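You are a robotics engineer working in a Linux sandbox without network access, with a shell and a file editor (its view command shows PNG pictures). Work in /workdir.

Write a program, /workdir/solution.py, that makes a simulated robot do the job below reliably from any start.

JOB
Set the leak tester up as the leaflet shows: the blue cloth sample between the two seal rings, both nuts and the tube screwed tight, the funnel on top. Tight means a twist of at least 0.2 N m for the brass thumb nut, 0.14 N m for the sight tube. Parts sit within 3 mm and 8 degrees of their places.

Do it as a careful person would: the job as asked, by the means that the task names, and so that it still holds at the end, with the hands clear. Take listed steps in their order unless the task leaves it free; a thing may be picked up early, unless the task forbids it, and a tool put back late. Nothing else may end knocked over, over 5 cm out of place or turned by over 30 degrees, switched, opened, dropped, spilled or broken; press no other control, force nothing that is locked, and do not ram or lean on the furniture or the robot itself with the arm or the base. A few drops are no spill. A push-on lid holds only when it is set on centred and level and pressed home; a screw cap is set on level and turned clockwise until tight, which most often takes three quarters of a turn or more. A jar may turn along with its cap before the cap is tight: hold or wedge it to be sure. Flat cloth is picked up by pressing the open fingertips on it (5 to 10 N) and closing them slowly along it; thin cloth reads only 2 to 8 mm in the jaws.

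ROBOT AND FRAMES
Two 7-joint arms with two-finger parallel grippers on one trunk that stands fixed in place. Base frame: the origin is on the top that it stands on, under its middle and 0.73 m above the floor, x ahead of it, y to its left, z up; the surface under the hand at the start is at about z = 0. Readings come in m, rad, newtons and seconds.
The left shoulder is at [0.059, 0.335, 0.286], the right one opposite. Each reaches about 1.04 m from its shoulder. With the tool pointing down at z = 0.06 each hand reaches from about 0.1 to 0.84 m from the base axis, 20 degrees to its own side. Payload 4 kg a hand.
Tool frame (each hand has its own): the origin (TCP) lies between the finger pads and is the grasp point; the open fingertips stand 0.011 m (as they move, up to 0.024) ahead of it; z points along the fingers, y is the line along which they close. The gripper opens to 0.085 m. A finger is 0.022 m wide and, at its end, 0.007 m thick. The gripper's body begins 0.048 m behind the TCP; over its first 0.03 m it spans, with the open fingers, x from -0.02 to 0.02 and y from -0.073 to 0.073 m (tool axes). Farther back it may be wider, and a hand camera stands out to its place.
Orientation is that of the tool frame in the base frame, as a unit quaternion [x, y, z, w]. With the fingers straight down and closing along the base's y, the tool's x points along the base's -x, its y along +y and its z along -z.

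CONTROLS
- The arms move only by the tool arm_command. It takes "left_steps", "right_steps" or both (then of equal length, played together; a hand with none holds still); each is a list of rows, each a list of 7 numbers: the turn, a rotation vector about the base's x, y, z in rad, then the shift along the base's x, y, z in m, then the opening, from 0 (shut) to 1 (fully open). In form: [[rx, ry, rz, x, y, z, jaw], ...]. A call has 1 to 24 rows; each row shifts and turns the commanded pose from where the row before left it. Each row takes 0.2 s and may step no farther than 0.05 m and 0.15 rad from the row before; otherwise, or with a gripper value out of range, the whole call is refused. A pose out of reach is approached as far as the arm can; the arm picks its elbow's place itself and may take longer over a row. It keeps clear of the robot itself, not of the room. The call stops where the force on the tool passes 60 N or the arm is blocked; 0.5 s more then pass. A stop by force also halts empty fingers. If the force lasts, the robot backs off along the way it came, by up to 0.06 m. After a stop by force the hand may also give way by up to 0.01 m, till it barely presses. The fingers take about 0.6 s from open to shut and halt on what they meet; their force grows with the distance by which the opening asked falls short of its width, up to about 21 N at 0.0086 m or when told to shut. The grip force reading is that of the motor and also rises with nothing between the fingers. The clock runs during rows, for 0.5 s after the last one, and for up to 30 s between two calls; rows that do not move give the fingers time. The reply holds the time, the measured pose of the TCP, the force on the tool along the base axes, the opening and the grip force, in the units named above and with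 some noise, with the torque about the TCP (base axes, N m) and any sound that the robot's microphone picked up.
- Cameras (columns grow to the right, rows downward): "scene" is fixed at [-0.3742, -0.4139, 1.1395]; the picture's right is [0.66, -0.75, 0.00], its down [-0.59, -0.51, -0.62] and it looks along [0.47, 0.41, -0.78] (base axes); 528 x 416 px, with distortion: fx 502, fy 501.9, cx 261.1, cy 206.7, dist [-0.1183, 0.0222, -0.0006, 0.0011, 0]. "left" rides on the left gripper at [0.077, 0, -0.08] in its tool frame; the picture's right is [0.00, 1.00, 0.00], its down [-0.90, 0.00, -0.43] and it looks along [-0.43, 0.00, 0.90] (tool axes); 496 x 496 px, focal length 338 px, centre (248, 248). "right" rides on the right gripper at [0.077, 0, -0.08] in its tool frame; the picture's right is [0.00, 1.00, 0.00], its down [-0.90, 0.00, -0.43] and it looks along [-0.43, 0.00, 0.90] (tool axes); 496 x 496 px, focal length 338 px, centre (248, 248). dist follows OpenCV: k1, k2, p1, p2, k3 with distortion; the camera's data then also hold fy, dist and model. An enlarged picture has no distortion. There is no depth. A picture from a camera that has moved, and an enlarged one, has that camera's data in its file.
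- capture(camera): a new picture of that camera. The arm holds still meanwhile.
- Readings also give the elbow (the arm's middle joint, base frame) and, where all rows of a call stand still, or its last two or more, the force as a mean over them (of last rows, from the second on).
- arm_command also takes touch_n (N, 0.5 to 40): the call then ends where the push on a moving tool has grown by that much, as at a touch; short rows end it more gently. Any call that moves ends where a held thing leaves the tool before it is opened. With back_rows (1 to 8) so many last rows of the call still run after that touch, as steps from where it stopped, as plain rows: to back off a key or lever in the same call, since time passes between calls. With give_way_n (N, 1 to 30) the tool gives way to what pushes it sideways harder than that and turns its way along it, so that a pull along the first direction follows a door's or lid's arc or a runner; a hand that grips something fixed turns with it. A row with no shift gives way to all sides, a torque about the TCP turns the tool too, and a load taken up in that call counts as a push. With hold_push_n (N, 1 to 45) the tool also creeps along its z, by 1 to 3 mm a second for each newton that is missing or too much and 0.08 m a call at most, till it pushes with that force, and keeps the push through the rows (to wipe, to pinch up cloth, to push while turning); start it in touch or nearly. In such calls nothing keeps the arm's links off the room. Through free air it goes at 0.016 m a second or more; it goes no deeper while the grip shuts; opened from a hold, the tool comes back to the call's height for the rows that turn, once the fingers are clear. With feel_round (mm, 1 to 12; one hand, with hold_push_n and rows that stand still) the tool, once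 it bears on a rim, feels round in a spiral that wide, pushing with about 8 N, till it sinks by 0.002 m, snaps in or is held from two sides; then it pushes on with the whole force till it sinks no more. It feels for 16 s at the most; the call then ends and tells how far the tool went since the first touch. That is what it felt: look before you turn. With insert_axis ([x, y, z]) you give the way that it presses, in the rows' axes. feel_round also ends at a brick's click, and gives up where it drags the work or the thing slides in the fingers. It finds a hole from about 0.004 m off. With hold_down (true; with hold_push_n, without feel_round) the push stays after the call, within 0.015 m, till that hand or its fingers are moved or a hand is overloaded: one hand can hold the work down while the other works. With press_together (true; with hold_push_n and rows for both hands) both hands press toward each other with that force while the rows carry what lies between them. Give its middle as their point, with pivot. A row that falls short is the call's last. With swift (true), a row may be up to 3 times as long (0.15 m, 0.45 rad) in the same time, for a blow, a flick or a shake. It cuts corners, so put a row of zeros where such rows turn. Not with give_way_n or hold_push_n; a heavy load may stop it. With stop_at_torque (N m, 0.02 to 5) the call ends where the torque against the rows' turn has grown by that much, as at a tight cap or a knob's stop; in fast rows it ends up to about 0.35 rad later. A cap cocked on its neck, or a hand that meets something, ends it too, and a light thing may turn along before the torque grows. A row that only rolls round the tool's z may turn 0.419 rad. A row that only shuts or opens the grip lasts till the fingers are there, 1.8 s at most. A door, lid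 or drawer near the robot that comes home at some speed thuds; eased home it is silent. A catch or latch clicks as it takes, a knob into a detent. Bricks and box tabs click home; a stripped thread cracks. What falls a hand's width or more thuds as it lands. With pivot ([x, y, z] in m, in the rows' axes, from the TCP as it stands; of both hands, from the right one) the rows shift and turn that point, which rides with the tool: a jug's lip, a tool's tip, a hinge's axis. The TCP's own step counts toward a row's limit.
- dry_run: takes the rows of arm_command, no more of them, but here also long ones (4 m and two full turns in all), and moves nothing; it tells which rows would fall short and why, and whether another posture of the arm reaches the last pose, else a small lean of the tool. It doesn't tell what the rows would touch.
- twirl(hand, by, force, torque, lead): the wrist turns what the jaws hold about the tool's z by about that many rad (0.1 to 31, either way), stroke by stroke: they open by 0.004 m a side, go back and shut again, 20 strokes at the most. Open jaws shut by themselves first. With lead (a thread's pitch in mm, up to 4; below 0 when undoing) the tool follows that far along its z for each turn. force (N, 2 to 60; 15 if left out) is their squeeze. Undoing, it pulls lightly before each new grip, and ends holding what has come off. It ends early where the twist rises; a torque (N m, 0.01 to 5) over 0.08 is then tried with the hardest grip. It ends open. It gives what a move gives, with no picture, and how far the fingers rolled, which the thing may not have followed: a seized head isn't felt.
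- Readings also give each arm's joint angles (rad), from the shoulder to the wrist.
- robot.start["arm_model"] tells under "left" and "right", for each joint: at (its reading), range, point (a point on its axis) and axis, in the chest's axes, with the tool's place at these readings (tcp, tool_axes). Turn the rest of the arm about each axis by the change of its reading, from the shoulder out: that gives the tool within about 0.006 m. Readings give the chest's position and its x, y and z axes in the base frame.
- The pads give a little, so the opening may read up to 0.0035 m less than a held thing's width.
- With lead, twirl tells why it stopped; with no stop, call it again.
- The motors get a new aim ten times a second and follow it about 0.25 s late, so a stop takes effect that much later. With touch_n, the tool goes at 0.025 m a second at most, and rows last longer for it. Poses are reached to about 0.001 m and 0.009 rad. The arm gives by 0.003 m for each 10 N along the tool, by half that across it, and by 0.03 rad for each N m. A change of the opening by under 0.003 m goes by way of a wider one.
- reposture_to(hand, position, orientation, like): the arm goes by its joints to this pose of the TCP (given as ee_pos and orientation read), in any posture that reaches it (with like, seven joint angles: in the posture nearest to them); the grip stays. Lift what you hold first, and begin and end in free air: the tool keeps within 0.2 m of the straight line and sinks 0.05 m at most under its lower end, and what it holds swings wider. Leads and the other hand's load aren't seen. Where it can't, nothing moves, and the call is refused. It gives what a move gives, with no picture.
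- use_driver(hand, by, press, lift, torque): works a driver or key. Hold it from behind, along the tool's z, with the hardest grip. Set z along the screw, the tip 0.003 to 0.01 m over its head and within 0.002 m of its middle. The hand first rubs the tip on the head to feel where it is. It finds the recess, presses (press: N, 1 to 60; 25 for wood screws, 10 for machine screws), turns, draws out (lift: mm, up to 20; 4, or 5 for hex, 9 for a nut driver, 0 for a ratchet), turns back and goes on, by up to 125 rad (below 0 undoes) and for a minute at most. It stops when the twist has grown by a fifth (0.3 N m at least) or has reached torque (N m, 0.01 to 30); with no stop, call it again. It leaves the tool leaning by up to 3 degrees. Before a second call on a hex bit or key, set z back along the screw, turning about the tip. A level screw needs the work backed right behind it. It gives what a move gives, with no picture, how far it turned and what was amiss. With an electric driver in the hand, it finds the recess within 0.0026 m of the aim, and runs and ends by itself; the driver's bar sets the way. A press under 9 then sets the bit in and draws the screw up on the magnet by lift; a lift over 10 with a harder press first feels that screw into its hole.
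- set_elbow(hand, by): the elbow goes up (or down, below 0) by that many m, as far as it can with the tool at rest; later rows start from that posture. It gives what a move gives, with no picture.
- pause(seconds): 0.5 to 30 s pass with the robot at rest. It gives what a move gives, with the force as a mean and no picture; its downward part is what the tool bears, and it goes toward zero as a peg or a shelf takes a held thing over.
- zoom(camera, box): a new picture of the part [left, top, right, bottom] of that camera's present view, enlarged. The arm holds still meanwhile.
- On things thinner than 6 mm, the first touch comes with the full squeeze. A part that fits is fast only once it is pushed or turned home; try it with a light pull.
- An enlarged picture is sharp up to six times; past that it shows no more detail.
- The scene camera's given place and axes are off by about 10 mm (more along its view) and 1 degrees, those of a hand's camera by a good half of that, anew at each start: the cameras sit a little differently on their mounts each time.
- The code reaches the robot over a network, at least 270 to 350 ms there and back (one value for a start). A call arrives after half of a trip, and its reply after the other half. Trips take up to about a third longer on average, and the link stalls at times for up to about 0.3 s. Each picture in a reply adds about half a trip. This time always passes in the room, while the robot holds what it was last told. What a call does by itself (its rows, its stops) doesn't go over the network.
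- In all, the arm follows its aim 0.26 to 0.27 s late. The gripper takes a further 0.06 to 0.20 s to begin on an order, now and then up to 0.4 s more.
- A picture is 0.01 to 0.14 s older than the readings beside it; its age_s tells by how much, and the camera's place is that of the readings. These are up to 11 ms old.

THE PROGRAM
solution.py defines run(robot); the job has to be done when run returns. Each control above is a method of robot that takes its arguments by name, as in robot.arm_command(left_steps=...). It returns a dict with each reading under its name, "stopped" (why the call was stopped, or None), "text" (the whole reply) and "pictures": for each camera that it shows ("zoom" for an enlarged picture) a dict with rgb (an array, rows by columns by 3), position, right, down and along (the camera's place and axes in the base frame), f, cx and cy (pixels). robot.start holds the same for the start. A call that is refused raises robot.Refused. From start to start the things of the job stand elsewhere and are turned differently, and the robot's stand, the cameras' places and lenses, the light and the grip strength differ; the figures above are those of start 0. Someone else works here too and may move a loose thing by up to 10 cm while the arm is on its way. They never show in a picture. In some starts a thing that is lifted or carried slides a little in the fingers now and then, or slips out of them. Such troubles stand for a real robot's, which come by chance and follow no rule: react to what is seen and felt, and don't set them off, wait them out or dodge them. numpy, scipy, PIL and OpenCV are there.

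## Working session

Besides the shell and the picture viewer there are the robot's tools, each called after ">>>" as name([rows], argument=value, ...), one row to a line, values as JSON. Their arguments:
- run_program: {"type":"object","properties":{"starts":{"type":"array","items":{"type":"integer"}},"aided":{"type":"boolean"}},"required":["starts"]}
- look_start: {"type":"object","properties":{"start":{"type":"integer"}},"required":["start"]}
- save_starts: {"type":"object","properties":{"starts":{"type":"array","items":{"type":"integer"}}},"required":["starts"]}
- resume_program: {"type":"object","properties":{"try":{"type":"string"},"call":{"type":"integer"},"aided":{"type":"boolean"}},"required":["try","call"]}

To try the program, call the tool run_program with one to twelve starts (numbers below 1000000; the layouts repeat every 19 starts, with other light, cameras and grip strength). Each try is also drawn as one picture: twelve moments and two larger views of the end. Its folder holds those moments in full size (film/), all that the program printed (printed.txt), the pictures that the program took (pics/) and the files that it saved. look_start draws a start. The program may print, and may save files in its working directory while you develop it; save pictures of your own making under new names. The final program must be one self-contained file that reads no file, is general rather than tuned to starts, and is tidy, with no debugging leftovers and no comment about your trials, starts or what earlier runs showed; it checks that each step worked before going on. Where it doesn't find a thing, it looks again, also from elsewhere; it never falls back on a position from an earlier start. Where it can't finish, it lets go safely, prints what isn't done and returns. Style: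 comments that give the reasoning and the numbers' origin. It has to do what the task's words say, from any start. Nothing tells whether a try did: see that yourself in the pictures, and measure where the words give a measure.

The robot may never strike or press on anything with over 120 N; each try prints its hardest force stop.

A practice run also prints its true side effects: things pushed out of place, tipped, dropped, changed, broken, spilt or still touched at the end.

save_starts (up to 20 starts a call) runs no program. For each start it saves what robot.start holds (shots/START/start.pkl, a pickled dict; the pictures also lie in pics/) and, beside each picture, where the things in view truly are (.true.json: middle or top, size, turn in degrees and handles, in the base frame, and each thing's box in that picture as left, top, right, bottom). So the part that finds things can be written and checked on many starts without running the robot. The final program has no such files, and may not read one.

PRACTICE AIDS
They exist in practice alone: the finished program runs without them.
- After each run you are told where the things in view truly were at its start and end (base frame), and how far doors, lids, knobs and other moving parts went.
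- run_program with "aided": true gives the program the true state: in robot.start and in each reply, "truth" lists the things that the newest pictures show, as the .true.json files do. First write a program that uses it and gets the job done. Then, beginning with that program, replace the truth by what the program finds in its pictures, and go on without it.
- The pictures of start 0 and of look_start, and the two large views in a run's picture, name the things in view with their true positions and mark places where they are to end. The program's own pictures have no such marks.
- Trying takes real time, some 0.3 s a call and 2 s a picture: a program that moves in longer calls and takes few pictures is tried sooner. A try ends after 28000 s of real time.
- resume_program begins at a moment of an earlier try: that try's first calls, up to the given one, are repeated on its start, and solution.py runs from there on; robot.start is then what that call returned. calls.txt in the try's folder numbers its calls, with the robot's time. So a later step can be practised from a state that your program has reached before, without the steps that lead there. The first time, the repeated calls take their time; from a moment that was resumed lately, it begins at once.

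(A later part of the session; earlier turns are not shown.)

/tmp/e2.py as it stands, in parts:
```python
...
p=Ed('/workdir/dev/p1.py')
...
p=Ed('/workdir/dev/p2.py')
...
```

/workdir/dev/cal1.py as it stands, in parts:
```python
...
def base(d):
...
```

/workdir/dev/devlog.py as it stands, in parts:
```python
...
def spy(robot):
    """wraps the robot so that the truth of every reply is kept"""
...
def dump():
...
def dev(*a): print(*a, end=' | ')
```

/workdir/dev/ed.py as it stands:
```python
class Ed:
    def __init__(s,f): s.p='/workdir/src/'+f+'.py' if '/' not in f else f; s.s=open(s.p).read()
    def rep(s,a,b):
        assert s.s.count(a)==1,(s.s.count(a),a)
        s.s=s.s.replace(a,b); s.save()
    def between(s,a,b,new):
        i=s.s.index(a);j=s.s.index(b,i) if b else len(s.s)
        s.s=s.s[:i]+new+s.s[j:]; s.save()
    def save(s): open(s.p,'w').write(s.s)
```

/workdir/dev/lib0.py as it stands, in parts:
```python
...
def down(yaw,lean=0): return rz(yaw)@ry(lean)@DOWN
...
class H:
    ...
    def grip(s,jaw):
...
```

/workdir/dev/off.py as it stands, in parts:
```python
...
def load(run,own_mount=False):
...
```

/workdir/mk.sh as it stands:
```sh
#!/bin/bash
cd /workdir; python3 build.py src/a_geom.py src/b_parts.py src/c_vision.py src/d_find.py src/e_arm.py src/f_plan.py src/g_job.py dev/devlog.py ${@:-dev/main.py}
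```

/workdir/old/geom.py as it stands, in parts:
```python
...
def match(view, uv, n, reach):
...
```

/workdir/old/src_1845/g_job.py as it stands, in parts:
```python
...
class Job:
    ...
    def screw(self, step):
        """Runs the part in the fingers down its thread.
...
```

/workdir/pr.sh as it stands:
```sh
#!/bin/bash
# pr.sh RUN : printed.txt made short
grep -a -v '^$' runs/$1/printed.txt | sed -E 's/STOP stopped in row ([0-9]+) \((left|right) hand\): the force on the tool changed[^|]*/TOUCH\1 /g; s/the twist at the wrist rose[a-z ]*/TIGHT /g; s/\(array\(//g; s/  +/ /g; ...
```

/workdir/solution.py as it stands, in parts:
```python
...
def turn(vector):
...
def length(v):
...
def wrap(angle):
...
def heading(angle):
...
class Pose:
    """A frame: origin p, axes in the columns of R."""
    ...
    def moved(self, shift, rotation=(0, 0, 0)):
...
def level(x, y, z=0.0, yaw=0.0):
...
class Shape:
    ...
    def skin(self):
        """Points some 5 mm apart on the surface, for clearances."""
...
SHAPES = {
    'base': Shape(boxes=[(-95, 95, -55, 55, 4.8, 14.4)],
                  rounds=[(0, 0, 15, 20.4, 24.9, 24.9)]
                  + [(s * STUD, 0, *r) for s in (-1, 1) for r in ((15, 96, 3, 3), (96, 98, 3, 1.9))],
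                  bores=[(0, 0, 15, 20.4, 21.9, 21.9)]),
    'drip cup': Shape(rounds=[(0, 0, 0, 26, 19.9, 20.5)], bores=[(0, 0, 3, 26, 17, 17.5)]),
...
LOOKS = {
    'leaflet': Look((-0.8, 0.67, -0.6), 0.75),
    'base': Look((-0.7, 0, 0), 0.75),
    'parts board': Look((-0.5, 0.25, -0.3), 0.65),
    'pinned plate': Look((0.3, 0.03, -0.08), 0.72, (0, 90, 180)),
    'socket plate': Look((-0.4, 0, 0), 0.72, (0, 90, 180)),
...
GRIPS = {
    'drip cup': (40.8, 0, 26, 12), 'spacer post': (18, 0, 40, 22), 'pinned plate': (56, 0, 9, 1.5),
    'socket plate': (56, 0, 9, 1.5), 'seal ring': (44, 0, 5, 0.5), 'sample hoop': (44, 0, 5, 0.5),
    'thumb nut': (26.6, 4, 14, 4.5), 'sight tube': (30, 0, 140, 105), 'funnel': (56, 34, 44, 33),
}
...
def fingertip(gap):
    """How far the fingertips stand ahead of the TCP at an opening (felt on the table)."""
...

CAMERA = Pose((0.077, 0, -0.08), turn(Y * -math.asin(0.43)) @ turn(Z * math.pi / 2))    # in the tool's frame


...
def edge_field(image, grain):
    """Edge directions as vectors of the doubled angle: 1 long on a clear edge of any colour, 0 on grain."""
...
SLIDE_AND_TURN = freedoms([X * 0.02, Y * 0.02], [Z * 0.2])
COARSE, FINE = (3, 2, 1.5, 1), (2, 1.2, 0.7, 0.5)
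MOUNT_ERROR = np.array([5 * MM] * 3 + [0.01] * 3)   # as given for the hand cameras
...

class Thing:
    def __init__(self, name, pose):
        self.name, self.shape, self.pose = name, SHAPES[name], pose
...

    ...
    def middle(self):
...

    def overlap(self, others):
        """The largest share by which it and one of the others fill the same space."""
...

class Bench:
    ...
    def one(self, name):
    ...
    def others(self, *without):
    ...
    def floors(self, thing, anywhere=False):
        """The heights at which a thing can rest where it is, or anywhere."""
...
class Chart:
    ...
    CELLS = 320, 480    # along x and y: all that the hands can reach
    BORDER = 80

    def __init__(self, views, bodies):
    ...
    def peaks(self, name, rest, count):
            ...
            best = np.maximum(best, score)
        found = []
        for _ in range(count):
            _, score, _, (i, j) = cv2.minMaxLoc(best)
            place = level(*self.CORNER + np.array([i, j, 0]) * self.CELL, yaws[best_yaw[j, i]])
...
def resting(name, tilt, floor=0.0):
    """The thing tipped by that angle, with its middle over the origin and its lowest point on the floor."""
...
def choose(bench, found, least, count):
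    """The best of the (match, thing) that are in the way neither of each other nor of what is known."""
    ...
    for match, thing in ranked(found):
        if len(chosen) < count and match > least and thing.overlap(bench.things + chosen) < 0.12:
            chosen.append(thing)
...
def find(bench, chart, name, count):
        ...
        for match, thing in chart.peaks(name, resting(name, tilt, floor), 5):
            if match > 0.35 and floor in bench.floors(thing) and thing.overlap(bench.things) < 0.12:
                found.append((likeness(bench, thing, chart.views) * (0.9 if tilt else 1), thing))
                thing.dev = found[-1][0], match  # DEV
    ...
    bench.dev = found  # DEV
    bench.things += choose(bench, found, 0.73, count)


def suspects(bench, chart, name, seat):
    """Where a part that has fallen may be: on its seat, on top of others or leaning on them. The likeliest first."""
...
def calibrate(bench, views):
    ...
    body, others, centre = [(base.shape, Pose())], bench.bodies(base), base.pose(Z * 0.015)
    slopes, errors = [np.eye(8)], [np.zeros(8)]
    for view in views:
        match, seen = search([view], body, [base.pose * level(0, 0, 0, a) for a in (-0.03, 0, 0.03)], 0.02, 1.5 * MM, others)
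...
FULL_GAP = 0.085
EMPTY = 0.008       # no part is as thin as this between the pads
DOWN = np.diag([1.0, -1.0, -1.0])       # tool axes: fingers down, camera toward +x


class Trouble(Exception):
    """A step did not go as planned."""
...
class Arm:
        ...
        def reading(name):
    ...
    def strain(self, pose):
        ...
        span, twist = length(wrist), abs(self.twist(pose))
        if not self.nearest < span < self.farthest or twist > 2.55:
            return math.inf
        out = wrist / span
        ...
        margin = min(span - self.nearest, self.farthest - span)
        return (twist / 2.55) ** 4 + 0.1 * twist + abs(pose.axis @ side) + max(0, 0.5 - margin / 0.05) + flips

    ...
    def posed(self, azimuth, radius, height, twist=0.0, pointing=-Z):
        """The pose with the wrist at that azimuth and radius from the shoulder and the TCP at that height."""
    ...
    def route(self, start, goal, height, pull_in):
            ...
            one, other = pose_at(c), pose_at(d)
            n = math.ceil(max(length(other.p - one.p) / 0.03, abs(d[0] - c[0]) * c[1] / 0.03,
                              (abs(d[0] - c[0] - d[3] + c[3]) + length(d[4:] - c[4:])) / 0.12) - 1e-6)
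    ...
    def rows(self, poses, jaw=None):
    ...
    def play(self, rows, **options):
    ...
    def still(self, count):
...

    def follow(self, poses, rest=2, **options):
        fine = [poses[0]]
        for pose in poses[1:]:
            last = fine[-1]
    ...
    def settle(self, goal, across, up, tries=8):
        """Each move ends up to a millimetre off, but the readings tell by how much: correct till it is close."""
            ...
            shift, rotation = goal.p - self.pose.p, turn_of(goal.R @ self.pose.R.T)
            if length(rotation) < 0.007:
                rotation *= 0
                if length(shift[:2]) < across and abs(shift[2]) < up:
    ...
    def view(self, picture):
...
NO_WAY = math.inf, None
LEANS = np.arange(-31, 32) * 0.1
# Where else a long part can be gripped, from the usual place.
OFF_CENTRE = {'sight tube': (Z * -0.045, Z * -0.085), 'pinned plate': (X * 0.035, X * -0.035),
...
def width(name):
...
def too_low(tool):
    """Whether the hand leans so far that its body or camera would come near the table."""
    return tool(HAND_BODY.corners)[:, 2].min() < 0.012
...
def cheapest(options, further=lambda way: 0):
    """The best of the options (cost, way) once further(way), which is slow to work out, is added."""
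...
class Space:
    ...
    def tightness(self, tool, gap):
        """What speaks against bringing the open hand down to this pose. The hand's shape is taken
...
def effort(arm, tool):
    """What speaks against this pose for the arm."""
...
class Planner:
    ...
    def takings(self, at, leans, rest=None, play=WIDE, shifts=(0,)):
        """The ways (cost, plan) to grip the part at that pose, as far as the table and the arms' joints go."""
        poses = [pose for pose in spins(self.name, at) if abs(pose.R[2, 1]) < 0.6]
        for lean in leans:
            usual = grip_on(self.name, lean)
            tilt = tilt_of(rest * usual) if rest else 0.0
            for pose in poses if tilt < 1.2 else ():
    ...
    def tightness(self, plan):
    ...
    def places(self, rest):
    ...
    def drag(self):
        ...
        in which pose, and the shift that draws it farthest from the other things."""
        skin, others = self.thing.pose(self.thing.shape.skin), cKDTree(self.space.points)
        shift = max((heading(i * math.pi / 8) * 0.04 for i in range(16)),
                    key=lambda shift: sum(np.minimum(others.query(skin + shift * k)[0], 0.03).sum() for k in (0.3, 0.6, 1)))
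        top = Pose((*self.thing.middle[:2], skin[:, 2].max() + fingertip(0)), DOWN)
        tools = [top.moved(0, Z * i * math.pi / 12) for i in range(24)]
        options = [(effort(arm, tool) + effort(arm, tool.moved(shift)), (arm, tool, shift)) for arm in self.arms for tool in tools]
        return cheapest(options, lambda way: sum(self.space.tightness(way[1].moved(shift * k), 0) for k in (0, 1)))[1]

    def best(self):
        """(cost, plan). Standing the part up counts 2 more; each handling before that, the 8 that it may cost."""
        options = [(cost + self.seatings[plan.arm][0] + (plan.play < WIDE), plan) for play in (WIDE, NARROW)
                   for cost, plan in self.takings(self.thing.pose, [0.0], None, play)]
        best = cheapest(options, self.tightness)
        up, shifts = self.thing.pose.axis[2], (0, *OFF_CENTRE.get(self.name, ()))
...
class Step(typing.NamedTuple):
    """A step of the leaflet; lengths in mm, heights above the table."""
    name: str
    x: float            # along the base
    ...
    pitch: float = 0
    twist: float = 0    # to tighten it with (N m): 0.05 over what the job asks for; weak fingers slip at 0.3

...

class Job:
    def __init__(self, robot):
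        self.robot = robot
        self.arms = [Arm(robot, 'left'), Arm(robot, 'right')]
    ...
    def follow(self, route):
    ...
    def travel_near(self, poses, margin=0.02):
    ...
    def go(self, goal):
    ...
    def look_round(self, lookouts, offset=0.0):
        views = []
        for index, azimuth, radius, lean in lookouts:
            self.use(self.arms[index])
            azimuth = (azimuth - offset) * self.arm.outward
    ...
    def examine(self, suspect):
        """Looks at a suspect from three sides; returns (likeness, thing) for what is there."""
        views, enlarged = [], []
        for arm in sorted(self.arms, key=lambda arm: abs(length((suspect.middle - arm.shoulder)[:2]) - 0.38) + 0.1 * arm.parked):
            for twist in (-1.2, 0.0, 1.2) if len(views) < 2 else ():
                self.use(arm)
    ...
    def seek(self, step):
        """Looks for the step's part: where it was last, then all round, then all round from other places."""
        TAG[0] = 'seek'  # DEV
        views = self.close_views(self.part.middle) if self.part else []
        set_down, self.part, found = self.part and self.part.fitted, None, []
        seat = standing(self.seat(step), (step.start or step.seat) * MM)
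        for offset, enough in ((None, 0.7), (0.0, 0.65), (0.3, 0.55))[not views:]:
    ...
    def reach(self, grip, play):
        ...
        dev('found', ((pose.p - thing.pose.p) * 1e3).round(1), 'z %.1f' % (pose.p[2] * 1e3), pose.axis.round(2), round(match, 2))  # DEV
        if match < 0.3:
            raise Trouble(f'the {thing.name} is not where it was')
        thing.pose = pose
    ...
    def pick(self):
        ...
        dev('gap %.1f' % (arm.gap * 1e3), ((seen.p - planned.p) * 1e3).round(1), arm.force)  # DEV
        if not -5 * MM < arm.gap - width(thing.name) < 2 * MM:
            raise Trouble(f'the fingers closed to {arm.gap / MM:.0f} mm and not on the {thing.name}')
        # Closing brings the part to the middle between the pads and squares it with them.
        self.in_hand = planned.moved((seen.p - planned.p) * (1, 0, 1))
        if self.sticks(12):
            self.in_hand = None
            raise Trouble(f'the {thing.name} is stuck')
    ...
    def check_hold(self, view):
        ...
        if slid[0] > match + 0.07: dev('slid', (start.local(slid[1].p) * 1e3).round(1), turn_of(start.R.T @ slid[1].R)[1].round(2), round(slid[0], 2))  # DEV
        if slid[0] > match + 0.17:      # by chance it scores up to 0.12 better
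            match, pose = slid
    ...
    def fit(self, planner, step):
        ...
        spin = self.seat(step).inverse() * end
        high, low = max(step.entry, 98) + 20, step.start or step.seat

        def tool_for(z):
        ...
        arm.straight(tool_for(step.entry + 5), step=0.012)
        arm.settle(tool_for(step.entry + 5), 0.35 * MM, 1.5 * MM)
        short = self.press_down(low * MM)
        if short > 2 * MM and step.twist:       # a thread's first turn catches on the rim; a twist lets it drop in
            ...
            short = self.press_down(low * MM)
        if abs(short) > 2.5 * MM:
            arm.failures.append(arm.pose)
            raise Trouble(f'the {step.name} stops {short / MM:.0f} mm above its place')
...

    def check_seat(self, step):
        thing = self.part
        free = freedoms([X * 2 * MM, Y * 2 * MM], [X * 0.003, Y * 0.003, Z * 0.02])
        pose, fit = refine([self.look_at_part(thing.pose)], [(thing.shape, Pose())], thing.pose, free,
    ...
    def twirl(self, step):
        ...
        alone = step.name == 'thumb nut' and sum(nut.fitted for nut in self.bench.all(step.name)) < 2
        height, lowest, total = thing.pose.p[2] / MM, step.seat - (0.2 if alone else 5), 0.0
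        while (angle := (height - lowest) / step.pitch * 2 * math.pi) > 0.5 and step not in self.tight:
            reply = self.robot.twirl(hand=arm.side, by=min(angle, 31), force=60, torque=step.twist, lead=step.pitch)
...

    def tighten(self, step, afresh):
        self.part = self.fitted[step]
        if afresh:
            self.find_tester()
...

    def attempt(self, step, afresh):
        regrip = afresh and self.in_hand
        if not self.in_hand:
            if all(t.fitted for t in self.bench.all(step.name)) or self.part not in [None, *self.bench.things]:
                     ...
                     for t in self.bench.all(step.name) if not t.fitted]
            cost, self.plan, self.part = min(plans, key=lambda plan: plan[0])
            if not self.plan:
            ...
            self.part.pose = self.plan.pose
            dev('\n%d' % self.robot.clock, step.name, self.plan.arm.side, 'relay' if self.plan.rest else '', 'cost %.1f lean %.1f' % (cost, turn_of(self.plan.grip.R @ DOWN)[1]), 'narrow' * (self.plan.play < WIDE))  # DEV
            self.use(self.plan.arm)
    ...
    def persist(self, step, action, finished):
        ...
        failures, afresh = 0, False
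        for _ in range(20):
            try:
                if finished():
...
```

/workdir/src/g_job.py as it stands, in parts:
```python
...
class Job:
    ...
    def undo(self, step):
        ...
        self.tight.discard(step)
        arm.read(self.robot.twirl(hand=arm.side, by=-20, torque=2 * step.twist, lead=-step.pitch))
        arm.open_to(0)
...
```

```bash
cd /workdir; cat > src/0_head.py <<'EOF'
"""Sets the leak tester up as its leaflet shows.

The leaflet's order is: drip cup, two spacer posts, pinned plate, seal ring, sample hoop (the blue cloth),
seal ring, socket plate, two thumb nuts, sight tube, funnel. The base stays where it stands.

1. Survey. The hand cameras look all round. Each thing is found by matching the edges of a simple model of
   it, and the base, seen from several sides, serves to calibrate both cameras.
2. Each step. A planner picks the arm and the grip. The part is measured again from close by, taken, and
   measured in the fingers; the tester is measured; the part goes down by touch, and both the height at
   which it is borne and a picture must show that it is home. Nuts and tube are turned till the twist rises.
3. Mishaps. A part that has been moved or has slipped is sought again and taken as it lies, if need be by
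   standing it up on a free spot first.

Lengths are in m unless MM or a comment says otherwise, angles in rad, poses in the base frame.
"""
EOF
cat > src/h_main.py <<'EOF'


def run(robot):
    Job(robot).run()
EOF
cat > final.sh <<'EOF'
#!/bin/bash
cd /workdir; python3 build.py --final src/0_head.py src/a_geom.py src/b_parts.py src/c_vision.py src/d_find.py src/e_arm.py src/f_plan.py src/g_job.py src/h_main.py
EOF
chmod +x final.sh; sed -i 's/by=-20, torque/by=-25, torque/' src/g_job.py; ./final.sh; wc solution.py; awk 'length>120' solution.py | wc -l; awk 'length>125 {print FILENAME":"FNR": "length}' solution.py
python3 - <<'EOF'
import ast,re,collections
s=open('/workdir/solution.py').read();t=ast.parse(s)
names=collections.Counter(re.findall(r'[A-Za-z_]\w*',s))
for n in ast.walk(t):
    if isinstance(n,(ast.FunctionDef,ast.ClassDef)) and names[n.name]<2: print('unused def',n.name)
    if isinstance(n,ast.Name) and isinstance(n.ctx,ast.Store) and names[n.id]<2: print('unused',n.id)
    if isinstance(n,ast.Attribute) and isinstance(n.ctx,ast.Store) and names[n.attr]<2: print('unused attr',n.attr)
for f in ast.walk(t):
    if isinstance(f,ast.FunctionDef):
        st={n.id for n in ast.walk(f) if isinstance(n,ast.Name) and isinstance(n.ctx,ast.Store)}|{a.arg for a in f.args.args}
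        ld={n.id for n in ast.walk(f) if isinstance(n,ast.Name) and isinstance(n.ctx,ast.Load)}
        if st-ld-{'_','self'}: print(f.name,st-ld-{'_','self'})
print([w for w in('dev','TAG','LOG','NOTES','DEV') if re.search(r'\b'+w+r'\b',s)])
EOF
grep -n "\.text\b\|\.moment\|\.elbow" solution.py
```

```text
 1880 11951 94269 solution.py
15
solution.py:729: 126
solution.py:1229: 131
solution.py:1457: 129
solution.py:1475: 130
solution.py:1588: 126
solution.py:1608: 129
unused def __mul__
unused def __call__
attempt {'cost'}
[]
855:        self.gap, self.joints, self.elbow = reading('finger_gap'), reading('joint angles'), np.array(reading('elbow'))
856:        self.force, self.moment = np.array(reading('contact_force')), np.array(reading('moment'))
857:        self.stopped, self.text = reply['stopped'], reply['text']
```

```bash
cd /workdir; awk 'length>120 {print FNR": "$0}' solution.py; python3 - <<'EOF'
import pickle
s=pickle.load(open('/workdir/shots/0/start.pkl','rb'));print(s['arm_model']['left']['range'])
EOF
```

```text
600:             total[j:j + h, i:i + w] += cv2.merge([*(part * seen for part in cv2.split(edge_field(image, view.grain))), seen])
604:         return [np.pad(cv2.dilate(match, np.ones((2, 2)))[1::2, 1::2].astype(np.int16), self.BORDER) for match in matches]
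729:     for tilt, floor in itertools.product(np.radians(LOOKS[name].tilts[:2]), bench.floors(Thing(name, Pose()), anywhere=True)):
743:         peaks = [peak for floor in np.arange(0, 0.1, 0.011) for peak in chart.peaks(name, resting(name, tilt, floor), 5)]
800:         match, seen = search([view], body, [base.pose * level(0, 0, 0, a) for a in (-0.03, 0, 0.03)], 0.02, 1.5 * MM, others)
1226:                     key=lambda shift: sum(np.minimum(others.query(skin + shift * k)[0], 0.03).sum() for k in (0.3, 0.6, 1)))
1229:         options = [(effort(arm, tool) + effort(arm, tool.moved(shift)), (arm, tool, shift)) for arm in self.arms for tool in tools]
1278: LOOKOUTS = [(1, -0.8, 0.26, 0.25), (1, -0.1, 0.26, 0.25), (0, -0.7, 0.26, 0.25), (0, 0.0, 0.26, 0.25), (0, 0.7, 0.26, 0.25),
1311:         for height, pull_in in itertools.product(min(arm.pose.p[2], goal.p[2]) + np.arange(12) * 0.03, (0, 0.08, -0.06)):
1367:             self.travel_near([arm.posed(a * arm.outward, 0.28, 0.3, arm.outward) for a in np.arange(1.0, -0.5, -0.2)], 0.03)
1457:         for arm in sorted(self.arms, key=lambda arm: abs(length((suspect.middle - arm.shoulder)[:2]) - 0.38) + 0.1 * arm.parked):
1475:             for suspect in suspects(self.bench, self.chart(views), step.name, self.first_rest(step))[:2 if offset is None else 4]:
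1588:             self.move_tester(min(found.pose, found.pose * level(0, 0, 0, math.pi), key=lambda p: abs(wrap(p.yaw - base.yaw))))
1608:             arm.play(arm.still(int(np.clip(4 + (before - floor) / (1.6 * MM), 4, 24))), hold_push_n=push, insert_axis=[0, 0, -1])
1660:         if thing.shape.size > 0.08 and step.name != 'sight tube' and self.travel_near(self.beside(tool_for(high)), 0.015):
[[-3.05433, 3.05433], [-2.19911, 2.19911], [-3.05433, 3.05433], [0.03491, 2.53073], [-3.05433, 3.05433], [-2.04204, 2.04204], [-3.05433, 3.05433]]
```

```bash
cd /workdir; cat > /tmp/e4.py <<'EOF'
exec(open('dev/ed.py').read())
c=Ed('c_vision')
c.rep("# in the tool's frame\n","# in the tool's frame, as given\n") if 0 else None
c.rep("CAMERA = Pose((0.077, 0, -0.08), turn(Y * -math.asin(0.43)) @ turn(Z * math.pi / 2))    # in the tool's frame",
      "# A hand camera in its tool's frame, as given.\nCAMERA = Pose((0.077, 0, -0.08), turn(Y * -math.asin(0.43)) @ turn(Z * math.pi / 2))")
c.rep("COARSE, FINE = (3, 2, 1.5, 1), (2, 1.2, 0.7, 0.5)","COARSE, FINE = (3, 2, 1.5, 1), (2, 1.2, 0.7, 0.5)   # mm; the parts' own edges lie 2 to 3 mm apart")

d=Ed('d_find')
d.rep("""            total[j:j + h, i:i + w] += cv2.merge([*(part * seen for part in cv2.split(edge_field(image, view.grain))), seen])
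""","""            a, b = cv2.split(edge_field(image, view.grain))
            total[j:j + h, i:i + w] += cv2.merge([a * seen, b * seen, seen])
""")
d.rep("""        return [np.pad(cv2.dilate(match, np.ones((2, 2)))[1::2, 1::2].astype(np.int16), self.BORDER) for match in matches]
""","""        cells = (cv2.dilate(match, np.ones((2, 2)))[1::2, 1::2] for match in matches)   # each takes the best of four
        return [np.pad(match.astype(np.int16), self.BORDER) for match in cells]
""")
d.rep("""    BORDER = 80
""","""    BORDER = 80         # cells; more than half the largest thing
""")
d.rep('''    found = []
    for tilt, floor in itertools.product(np.radians(LOOKS[name].tilts[:2]), bench.floors(Thing(name, Pose()), anywhere=True)):
''','''    found, floors = [], bench.floors(Thing(name, Pose()), anywhere=True)
    for tilt, floor in itertools.product(np.radians(LOOKS[name].tilts[:2]), floors):
''')
d.rep("thing.overlap(bench.things) < 0.12:\n                found.append((likeness","thing.overlap(bench.things) < MAY_OVERLAP:\n                found.append((likeness")
d.rep("thing.overlap(bench.things + chosen) < 0.12:","thing.overlap(bench.things + chosen) < MAY_OVERLAP:")
d.rep("""    bench.things += choose(bench, found, 0.73, count)
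""","""    bench.things += choose(bench, found, 0.73, count)       # a look-alike shares only a part of the outline
""")
d.rep("""class Thing:
""","""MAY_OVERLAP = 0.12      # the share by which things that touch seem to overlap when measured 1 or 2 mm off


class Thing:
""")
d.rep("""        peaks = [peak for floor in np.arange(0, 0.1, 0.011) for peak in chart.peaks(name, resting(name, tilt, floor), 5)]
""","""        rests = [resting(name, tilt, floor) for floor in np.arange(0, 0.1, 0.011)]      # up to the tester's top
        peaks = [peak for rest in rests for peak in chart.peaks(name, rest, 5)]
""")
d.rep("""    slopes, errors = [np.eye(8)], [np.zeros(8)]
""","""    guesses = [base.pose * level(0, 0, 0, a) for a in (-0.03, 0, 0.03)]
    slopes, errors = [np.eye(8)], [np.zeros(8)]
""")
d.rep("search([view], body, [base.pose * level(0, 0, 0, a) for a in (-0.03, 0, 0.03)], 0.02,","search([view], body, guesses, 0.02,")

e=Ed('e_arm')
e.rep("""        self.gap, self.joints, self.elbow = reading('finger_gap'), reading('joint angles'), np.array(reading('elbow'))
        self.force, self.moment = np.array(reading('contact_force')), np.array(reading('moment'))
        self.stopped, self.text = reply['stopped'], reply['text']
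""","""        self.gap, self.joints = reading('finger_gap'), reading('joint angles')
        self.force, self.stopped = np.array(reading('contact_force')), reply['stopped']
        self.text = reply['text']  # DEV
""")
e.rep("""        if not self.nearest < span < self.farthest or twist > 2.55:
""","""        if not self.nearest < span < self.farthest or twist > MOST_TWIST:
""")
e.rep("(twist / 2.55) ** 4","(twist / MOST_TWIST) ** 4")
e.rep("""EMPTY = 0.008       # no part is as thin as this between the pads
""","""EMPTY = 0.008       # no part is as thin as this between the pads
MOST_TWIST = 2.55   # the last joint stops at 3.05, and the elbow swings out before it gets there
""")
e.rep("""            n = math.ceil(max(length(other.p - one.p) / 0.03,""","""            # 0.15 m and 0.6 rad a second: gentle enough for a part that is held by its rim.
            n = math.ceil(max(length(other.p - one.p) / 0.03,""")
e.rep("""    def follow(self, poses, rest=2, **options):
""",'''    def follow(self, poses, rest=2, **options):
        """Goes through the poses in steps just under a row's limits, then rests for so many rows."""
''')
e.rep("""            if length(rotation) < 0.007:
""","""            if length(rotation) < 0.007:    # the arm turns no truer than that
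""")

f=Ed('f_plan')
f.between("        skin, others = self.thing.pose(self.thing.shape.skin)","    def best(",'''        skin, others = self.thing.pose(self.thing.shape.skin), cKDTree(self.space.points)

        def room(shift):
            return sum(np.minimum(others.query(skin + shift * k)[0], 0.03).sum() for k in (0.3, 0.6, 1))

        shift = max((heading(i * math.pi / 8) * 0.04 for i in range(16)), key=room)
        top = Pose((*self.thing.middle[:2], skin[:, 2].max() + fingertip(0)), DOWN)
        tools = [top.moved(0, Z * i * math.pi / 12) for i in range(24)]
        options = [(effort(arm, tool) + effort(arm, tool.moved(shift)), (arm, tool, shift))
                   for arm in self.arms for tool in tools]
        return cheapest(options, lambda way: sum(self.space.tightness(way[1].moved(shift * k), 0) for k in (0, 1)))[1]

''')
f.rep("""LEANS = np.arange(-31, 32) * 0.1
""","""LEANS = np.arange(-31, 32) * 0.1    # of the fingers against the part's axis: all the way round
""")
f.rep('''    """Whether the hand leans so far that its body or camera would come near the table."""''','''    """Whether the hand leans so far that its body or camera would come near the table."""''')
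f.rep('''        """The ways (cost, plan) to grip the part at that pose, as far as the table and the arms' joints go."""
''','''        """The ways (cost, plan) to grip the part at that pose, as far as the table and the arms' joints go.

        The fingers tilt by 1.2 at most and their closing line by 0.64, else the hand would lie on the table.
        """
''')

g=Ed('g_job')
g.rep('''    """A step of the leaflet; lengths in mm, heights above the table."""
''','''    """A step of the leaflet; lengths in mm. The heights, above the table, add up from the parts' sizes;
    a thread's start and pitch are as the hand feels them."""
''')
g.rep("# to tighten it with (N m): 0.05 over what the job asks for; weak fingers slip at 0.3","# N m: 0.05 over what the job asks for, and less than the 0.3 that a 21 N grip holds")
g.between("LOOKOUTS = [","\n\nclass Job:","""LOOKOUTS = [(1, -0.8, 0.26, 0.25), (1, -0.1, 0.26, 0.25), (0, -0.7, 0.26, 0.25), (0, 0.0, 0.26, 0.25),
            (0, 0.7, 0.26, 0.25), (0, 1.2, 0.27, 0.0), (0, 0.3, 0.42, 0.25), (0, -0.3, 0.42, 0.25),
            (0, -1.2, 0.27, 0.0), (1, -1.2, 0.27, 0.0), (1, -0.5, 0.42, 0.25), (1, 0.5, 0.27, 0.1)]
""")
g.rep("""        for height, pull_in in itertools.product(min(arm.pose.p[2], goal.p[2]) + np.arange(12) * 0.03, (0, 0.08, -0.06)):
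            route = arm.route(arm.pose, goal, height, pull_in)
""","""        heights = min(arm.pose.p[2], goal.p[2]) + np.arange(12) * 0.03
        for height, pull_in in itertools.product(heights, (0, 0.08, -0.06)):
            route = arm.route(arm.pose, goal, height, pull_in)
            # 18 mm covers the corners that the arm cuts; near its ends a route can't be clearer than they are.
""")
g.rep("""            self.travel_near([arm.posed(a * arm.outward, 0.28, 0.3, arm.outward) for a in np.arange(1.0, -0.5, -0.2)], 0.03)
""","""            azimuths = np.arange(1.0, -0.5, -0.2) * arm.outward
            self.travel_near([arm.posed(azimuth, 0.28, 0.3, arm.outward) for azimuth in azimuths], 0.03)
""")
g.rep("""        views, enlarged = [], []
        for arm in sorted(self.arms, key=lambda arm: abs(length((suspect.middle - arm.shoulder)[:2]) - 0.38) + 0.1 * arm.parked):
""","""        def unease(arm):    # an arm moves most freely about 0.38 from its shoulder
            return abs(length((suspect.middle - arm.shoulder)[:2]) - 0.38) + 0.1 * arm.parked

        views, enlarged = [], []
        for arm in sorted(self.arms, key=unease):
""")
g.rep("""            for suspect in suspects(self.bench, self.chart(views), step.name, self.first_rest(step))[:2 if offset is None else 4]:
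""","""            likeliest = suspects(self.bench, self.chart(views), step.name, self.first_rest(step))
            for suspect in likeliest[:2 if offset is None else 4]:
""")
g.rep('''        """Looks for the step's part: where it was last, then all round, then all round from other places."""
''','''        """Looks for the step's part: where it was last, then all round, then all round from other places.

        The fewer places are left, the less likeness is enough.
        """
''')
g.rep("""            self.move_tester(min(found.pose, found.pose * level(0, 0, 0, math.pi), key=lambda p: abs(wrap(p.yaw - base.yaw))))
""","""            either_way = found.pose, found.pose * level(0, 0, 0, math.pi)
            self.move_tester(min(either_way, key=lambda pose: abs(wrap(pose.yaw - base.yaw))))
""")
g.rep("""            arm.play(arm.still(int(np.clip(4 + (before - floor) / (1.6 * MM), 4, 24))), hold_push_n=push, insert_axis=[0, 0, -1])
""","""            rows = arm.still(int(np.clip(4 + (before - floor) / (1.6 * MM), 4, 24)))
            arm.play(rows, hold_push_n=push, insert_axis=[0, 0, -1])
""")
g.rep("""        views = []
        if thing.shape.size > 0.08 and step.name != 'sight tube' and self.travel_near(self.beside(tool_for(high)), 0.015):
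""","""        views = []
        if width(step.name) > 0.05 and self.travel_near(self.beside(tool_for(high)), 0.015):
""")
g.rep("""        high, low = max(step.entry, 98) + 20, step.start or step.seat
""","""        high, low = max(step.entry, 98) + 20, step.start or step.seat       # high: clear of the studs too
""")
g.rep("""        arm.settle(tool_for(step.entry + 5), 0.35 * MM, 1.5 * MM)
""","""        arm.settle(tool_for(step.entry + 5), 0.35 * MM, 1.5 * MM)       # the holes leave 0.4 to 1 mm of play
""")
g.rep("""        if abs(short) > 2.5 * MM:
""","""        if abs(short) > 2.5 * MM:       # half of the thinnest part
""")
g.rep("# by chance it scores up to 0.12 better","# so many guesses gain about 0.1 by chance alone")
g.rep("""        if not -5 * MM < arm.gap - width(thing.name) < 2 * MM:
""","""        if not -5 * MM < arm.gap - width(thing.name) < 2 * MM:      # the pads give by up to 3.5 mm
""")
g.rep("""        if self.sticks(12):
""","""        if self.sticks(12):     # far more than any part weighs
""")
g.rep("""        if match < 0.3:
            raise Trouble(f'the {thing.name} is not where it was')""","""        if match < 0.3:     # no more than bare table and other things' edges give
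            raise Trouble(f'the {thing.name} is not where it was')""")
g.rep("cost, self.plan, self.part = min(plans, key=lambda plan: plan[0])","_, self.plan, self.part = min(plans, key=lambda plan: plan[0])")
g.rep("'cost %.1f lean %.1f' % (cost, turn_of","'cost %.1f lean %.1f' % (_, turn_of")
g.rep("""    def attempt(self, step, afresh):
""",'''    def attempt(self, step, afresh):
        """One handling of the step's part: takes it unless it is in the hand, then fits it or stands it down."""
''')
g.rep("""    def tighten(self, step, afresh):
""",'''    def tighten(self, step, afresh):
        """Takes hold of a part on its thread anew and screws it on."""
''')
g.rep("""    def check_seat(self, step):
""",'''    def check_seat(self, step):
        """Looks whether the part sits as the job demands, now that the hand is off it."""
''')
g.rep("""        height, lowest, total = thing.pose.p[2] / MM, step.seat - (0.2 if alone else 5), 0.0
""","""        lowest = step.seat - (0.2 if alone else 5)      # the rings give, and the fingers lose a little each stroke
        height, total = thing.pose.p[2] / MM, 0.0
""")
g.rep("""        for _ in range(20):
""","""        for _ in range(20):     # a part that falls badly takes three handlings, and each may fail
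""")
EOF
python3 /tmp/e4.py; ./final.sh; awk 'length>120 {print FNR": "$0}' solution.py; python3 - <<'EOF'
import sys
exec(open('/workdir/solution.py').read())
for n,s in SHAPES.items():
    if n in GRIPS: print(n,round(s.size,3),width(n), s.size>0.08 and n!='sight tube', width(n)>.05)
EOF
```

```text
drip cup 0.064 0.040799999999999996 False False
spacer post 0.047 0.018000000000000002 False False
pinned plate 0.161 0.056 True True
seal ring 0.062 0.044 False False
sample hoop 0.062 0.044 False False
socket plate 0.161 0.056 True True
thumb nut 0.04 0.026600000000000002 False False
sight tube 0.146 0.03 False False
funnel 0.09 0.056 True True
```

```bash
cd /workdir; cat > dev/m_t2.py <<'EOF'


NOTES=[]
def run(robot):
    robot=spy(robot)
    np.set_printoptions(suppress=True,linewidth=200,legacy='1.25')
    job=Job(robot)
    try:
        job.survey()
        step=STEPS[8];screw=Job.screw_on;S=dict(n=0)
        def dropping(job,step):
            S['n']+=1
            if S['n']>1: return screw(job,step)
            arm=job.arm
            arm.play([[0,0,-.15,0,0,0,0]]*8+arm.still(2),hold_push_n=4,insert_axis=[0,0,-1])
            arm.jaw=1.0;arm.play(arm.still(3));arm.straight(arm.pose.moved(Z*.03));arm.jaw=0.0;arm.play(arm.still(5))
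        Job.screw_on=dropping
        job.persist(step,job.attempt,lambda:step in job.fitted)
        job.persist(step,job.tighten,lambda:job.run_down(step))
        NOTES.append('on %s'%job.run_down(step))
        # undo
        job.part=job.fitted[step];pl=Planner(job.bench,job.arms,job.part,job.part.pose);job.part.pose=pl.seatings[job.arm][1]
        job.reach(grip_on(step.name),WIDE)
        for k in range(4):
            try: job.undo(step)
            except Trouble as t: NOTES.append(str(t))
            dev('\nundo',job.arm.stopped,job.arm.gap,job.arm.pose.p,step in job.fitted,job.arm.joints)
            if step not in job.fitted: break
            job.arm.open_to(width(step.name)+NARROW)
        job.recover()
        job.persist(step,job.tighten,lambda:job.run_down(step))
        NOTES.append('again %s'%job.run_down(step))
        # far out: by touch
        arm=job.arms[0];job.use(arm)
        for r in(.45,.6,.6):
            try: NOTES.append('far %s'%job.travel_near([arm.posed(a,r,.25) for a in(1.5,1.3,1.1)]))
            except Trouble as t: NOTES.append(str(t));job.recover()
        # clear away with a part in the hand
        t=job.bench.one('drip cup');cost,job.plan=Planner(job.bench,job.arms,t,job.seat(STEPS[0])).best();job.part=t;t.pose=job.plan.pose
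        job.use(job.plan.arm);job.pick();job.clear_away()
    except BaseException: NOTES.append(traceback.format_exc()[-400:]); print(traceback.format_exc())
    print('\n'+' '*2400+'fitted',len(job.fitted),'tight',len(job.tight),'; '.join(NOTES))
    dump()
EOF
./mk.sh dev/m_t2.py
```

```text
(no output)
```

>>> run_program(starts=[1,17], aided=true)

```text
start 1: the program ran to its end; ended at 1091 s after 266 calls; force stops 0; side effects: none; picture: runs/019_start1/film.png
truly, at the start (base frame, m): tester base middle [0.172, 0.106, 0.049], turned 153.0 degrees; drip cup middle [0.373, -0.077, 0.013], turned 80.0 degrees; spacer post middle [0.445, -0.114, 0.02], turned 73.0 degrees; spacer post middle [0.363, 0.305, 0.02], turned 58.0 degrees; pinned plate middle [0.22, 0.317, 0.011], turned -39.0 degrees; seal ring middle [0.254, -0.19, 0.019], turned -110.0 degrees; seal ring middle [0.205, -0.321, 0.019], turned -110.0 degrees; sample hoop middle [0.23, -0.255, 0.019], turned -110.0 degrees; socket plate middle [0.579, 0.369, 0.011], turned -173.0 degrees; funnel middle [0.283, -0.323, 0.034], turned -110.0 degrees; brass thumb nut middle [0.435, 0.21, 0.007], turned -99.0 degrees; brass thumb nut middle [0.421, 0.15, 0.007], turned -110.0 degrees; sight tube middle [0.324, -0.189, 0.078], turned 138.0 degrees; tester leaflet middle [0.611, 0.058, 0.133], turned -90.0 degrees; parts board middle [0.264, -0.268, 0.014], turned -110.0 degrees
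truly, at the end (base frame, m): tester base middle [0.173, 0.107, 0.049], turned 154.0 degrees; drip cup middle [0.325, -0.024, 0.013], turned 85.0 degrees; spacer post middle [0.363, 0.305, 0.02], turned 58.0 degrees; pinned plate middle [0.22, 0.317, 0.011], turned -39.0 degrees; seal ring middle [0.254, -0.19, 0.019], turned -110.0 degrees; seal ring middle [0.205, -0.321, 0.019], turned -110.0 degrees; sample hoop middle [0.23, -0.255, 0.019], turned -110.0 degrees; socket plate middle [0.579, 0.369, 0.011], turned -173.0 degrees; funnel middle [0.283, -0.323, 0.034], turned -110.0 degrees; brass thumb nut middle [0.227, 0.08, 0.095], turned 78.0 degrees; brass thumb nut middle [0.421, 0.15, 0.007], turned -110.0 degrees; sight tube middle [0.324, -0.189, 0.078], turned 138.0 degrees; parts board middle [0.264, -0.268, 0.014], turned -110.0 degrees
                                                                                                                                                                                                                                                                                                                                                                                                                                                                                                                                                                                                                                                                                                                                                                                                                                                                                                                                                                                                                                                                                                                                                                                                                                                                                                                                                                                                                                                                                                                                                                                            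                                                                                                                                                                                                                                                                                                                                                                                                                                                                                                                                                                                                                                                                                                                                                                                                                fitted 1 tight 0 236 fingers are empty; 449 turning thumb nut: grip shut on nothing; on True; again True; the left hand has touched something at [0.29 0.65 0.23]; far False; far False

start 17: the program ran to its end; ended at 1093 s after 261 calls; force stops 0; side effects: none; picture: runs/019_start17/film.png
truly, at the start (base frame, m): tester base middle [0.244, 0.035, 0.049], turned 90.0 degrees; drip cup middle [0.49, 0.418, 0.013], turned -149.0 degrees; spacer post middle [0.344, -0.048, 0.02], turned 121.0 degrees; spacer post middle [0.205, 0.287, 0.02], turned -130.0 degrees; pinned plate middle [0.33, 0.465, 0.011], turned 114.0 degrees; seal ring middle [0.312, -0.213, 0.019], turned -111.0 degrees; seal ring middle [0.261, -0.343, 0.019], turned -111.0 degrees; sample hoop middle [0.287, -0.278, 0.019], turned -111.0 degrees; socket plate middle [0.36, 0.224, 0.011], turned -169.0 degrees; funnel middle [0.339, -0.347, 0.034], turned -111.0 degrees; brass thumb nut middle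 [0.385, 0.086, 0.007], turned 36.0 degrees; brass thumb nut middle [0.454, 0.343, 0.007], turned 20.0 degrees; sight tube middle [0.372, -0.263, 0.078], turned -111.0 degrees; tester leaflet middle [0.621, 0.047, 0.133], turned -90.0 degrees; parts board middle [0.321, -0.291, 0.014], turned -111.0 degrees
truly, at the end (base frame, m): tester base middle [0.244, 0.033, 0.049], turned 89.0 degrees; drip cup middle [0.45, 0.35, 0.013], turned -164.0 degrees; spacer post middle [0.344, -0.048, 0.02], turned 121.0 degrees; spacer post middle [0.205, 0.287, 0.02], turned -130.0 degrees; pinned plate middle [0.33, 0.465, 0.011], turned 114.0 degrees; seal ring middle [0.312, -0.213, 0.019], turned -111.0 degrees; seal ring middle [0.261, -0.343, 0.019], turned -111.0 degrees; sample hoop middle [0.287, -0.278, 0.019], turned -111.0 degrees; socket plate middle [0.36, 0.224, 0.011], turned -169.0 degrees; funnel middle [0.339, -0.347, 0.034], turned -111.0 degrees; brass thumb nut middle [0.385, 0.086, 0.007], turned 36.0 degrees; brass thumb nut middle [0.243, -0.027, 0.095], turned 58.0 degrees; sight tube middle [0.372, -0.263, 0.078], turned -111.0 degrees; parts board middle [0.321, -0.291, 0.014], turned -111.0 degrees
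                                                                                                                                                                                                                                                                                                                                                                                                                                                                                                                                                                                                                                                                                                                                                                                                                                                                                                                                                                                                                                                                                                                                                                                                                                                                                                                                                                                                                                                                                                                                                                                                                                                                                                                                                                                                                                                                                                                                                                                                                                                                                                                                                                                                                                                                                                                                                                                                            fitted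 1 tight 0 242 fingers are empty; 440 turning thumb nut: grip shut on nothing; on True; again True; the left hand has touched something at [0.33 0.65 0.23]; far False; far False
```

```bash
cd /workdir; for s in 1 17; do ./pr.sh 019_start$s | tail -n +2 | cut -c1-1100; echo; done
```

```text
165 thumb nut left cost 0.0 lean 0.0 | found [-0.7 0.1 0.] z 0.0 [0. -0. 1.] 0.46 | gap 26.7 [-0.3 -0.1 -0.1] [-0.1 0.3 0.2] | hold [-0.1 0.1 -0.1] 0.46 | tester [-0.4 0.2] -0.000 0.82 | press 93.9 [0. 1.2 3.5] | thumb nut: the fingers are empty
examined [0.225 0.079 0.101] [0.225 0.079 0.101] [0.02 0.05 1.] 0.73 | examined [0.415 0.146 0.015] [0.415 0.146 0.015] [0.04 0.01 1.] 0.0 | 
306 thumb nut left cost 0.1 lean 0.0 | found [1. 0.5 0.7] z 94.7 [-0.06 0.01 1.] 0.42 | gap 26.8 [-0.9 -0.2 0.4] [0.2 -0.9 -0.4] | TOUCH2 | press 95.4 [1.7 1.6 3.5] | twirl 97.0/90.9 16.9 6 | twirl 100.7/90.6 the grip shut on nothing 2.1 2 | thumb nut: turning the thumb nut: the grip shut on nothing
452 tighten left | found [1.5 -0.6 0.7] z 91.3 [-0.02 0.06 1.] 0.43 | twirl 91.6/88.7 TIGHT 16.2 7 | seated [-0.2 1.1] 0.78 | found [-0.2 -0.1 0.] z 88.7 [0. -0. 1.] 0.38 | TOUCH1 | 
undo stopped in row 1 (left hand): the force on the tool changed by as much as was asked; the commanded pose now lies on the row's line, as far along as the tool got 0.0259 [0.2266 0.0802 0.1188] True [1.778, 0.442, 1.063, 2.272, -0.595, 0.737, -3.06] | TOUCH1 | 
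undo stopped in row 1 (left hand): the force on the tool changed by as much as was asked; the commanded pose now lies on the row's line, as far along as the tool got 0.0258 [0.227 0.0798 0.1203] True [1.801, 0.443, 1.086, 2.272, -0.595, 0.738, -3.054] | 
undo None 0.026 [0.2263 0.0804 0.1362] False [1.927, 0.478, 1.269, 2.246, -0.613, 0.845, -3.005] | hold [0.6 0.2 -0.5] 0.45 | slid [-0.1 0.1 -1.8] -0.06 0.56 | tester [1.7 0.5] 0.010 0.85 | press 95.7 [2.5 0.2 2.1] | press 95.5 [0.2 -0.2 2.8] | twirl 93.2/91.0 16.1 6 | twirl 91.2/89.0 12.6 5 | twirl 89.8/87.8 7.8 4 | seated [0.6 -0.4] 0.73 | TOUCH11 | found [0.2 0.4 0.] z 0.0 [0. -0. 1.] 0.79 | gap 40.9 [-0.2 -0.5 1.1] [0.4 -0.7 -0.1] | hold [-0.2 -0.1 0.8] 0.68 | press 0.3 [0. -1.2 2.4] | 
 fitted 1 tight 0 236 fingers are empty; 449 turning thumb nut: grip shut on nothing; on True; again True; the left hand has touched something at [0.29 0.65 0.23]; far False; far False

165 thumb nut left cost 0.0 lean 0.0 | found [0.8 0.2 0.9] z 0.9 [-0.06 0.01 1.] 0.45 | gap 26.5 [-0.3 0.4 -0.3] [0.7 0. -0.1] | hold [0.1 -0. -0.2] 0.46 | tester [-0. -0.3] -0.001 0.85 | press 94.8 [0. 0.2 2.6] | thumb nut: the fingers are empty
examined [0.244 -0.025 0.099] [0.244 -0.025 0.099] [-0.01 0.04 1.] 0.71 | examined [0.384 0.074 0.032] [0.384 0.074 0.032] [0.1 -0.04 0.99] 0.0 | 
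311 thumb nut left cost 0.1 lean 0.0 | found [0.3 -0.3 1.4] z 93.6 [-0.03 0.04 1.] 0.39 | gap 25.9 [0.2 0.6 -0.2] [-1.1 -1.2 0.2] | TOUCH2 | press 97.2 [-2.5 -1.8 3.] | twirl 97.8/91.0 16.4 6 | twirl 101.1/90.9 the grip shut on nothing 0.0 0 | thumb nut: turning the thumb nut: the grip shut on nothing
443 tighten left | found [-0.5 -0.2 0.] z 90.9 [0. -0. 1.] 0.41 | twirl 89.1/88.3 16.4 6 | twirl 88.8/87.8 3.3 3 | seated [-0.2 -0.5] 0.8 | found [0.3 0.2 0.] z 88.0 [0. -0. 1.] 0.36 | TOUCH1 | 
undo stopped in row 1 (left hand): the force on the tool changed by as much as was asked; the commanded pose now lies on the row's line, as far along as the tool got 0.0261 [0.2436 -0.0266 0.1186] True [1.613, 0.543, 0.73, 1.958, -0.478, 0.819, -3.061] | TOUCH1 | 
undo stopped in row 1 (left hand): the force on the tool changed by as much as was asked; the commanded pose now lies on the row's line, as far along as the tool got 0.026 [0.2434 -0.0264 0.1211] True [1.599, 0.536, 0.719, 1.951, -0.475, 0.833, -3.058] | 
undo None 0.0259 [0.243 -0.0251 0.1399] False [1.728, 0.553, 0.927, 1.943, -0.564, 0.927, -2.944] | hold [0.1 0. -0.4] 0.47 | tester [-0.5 -0.9] -0.008 0.84 | press 94.2 [-0.2 0.1 5.6] | twirl 92.0/91.0 16.4 6 | twirl 90.4/89.0 12.6 5 | twirl 90.0/87.8 7.5 4 | seated [-0.2 -0.3] 0.8 | TOUCH4 | found [-0.1 -0.1 0.] z 0.0 [0. -0. 1.] 0.79 | gap 41.0 [1.2 0.6 0.1] [0.4 -0.5 0.5] | hold [0.2 0. 0.1] 0.69 | press 0.4 [-0.4 0.1 3.6] | 
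 fitted 1 tight 0 242 fingers are empty; 440 turning thumb nut: grip shut on nothing; on True; again True; the left hand has touched something at [0.33 0.65 0.23]; far False; far False
```

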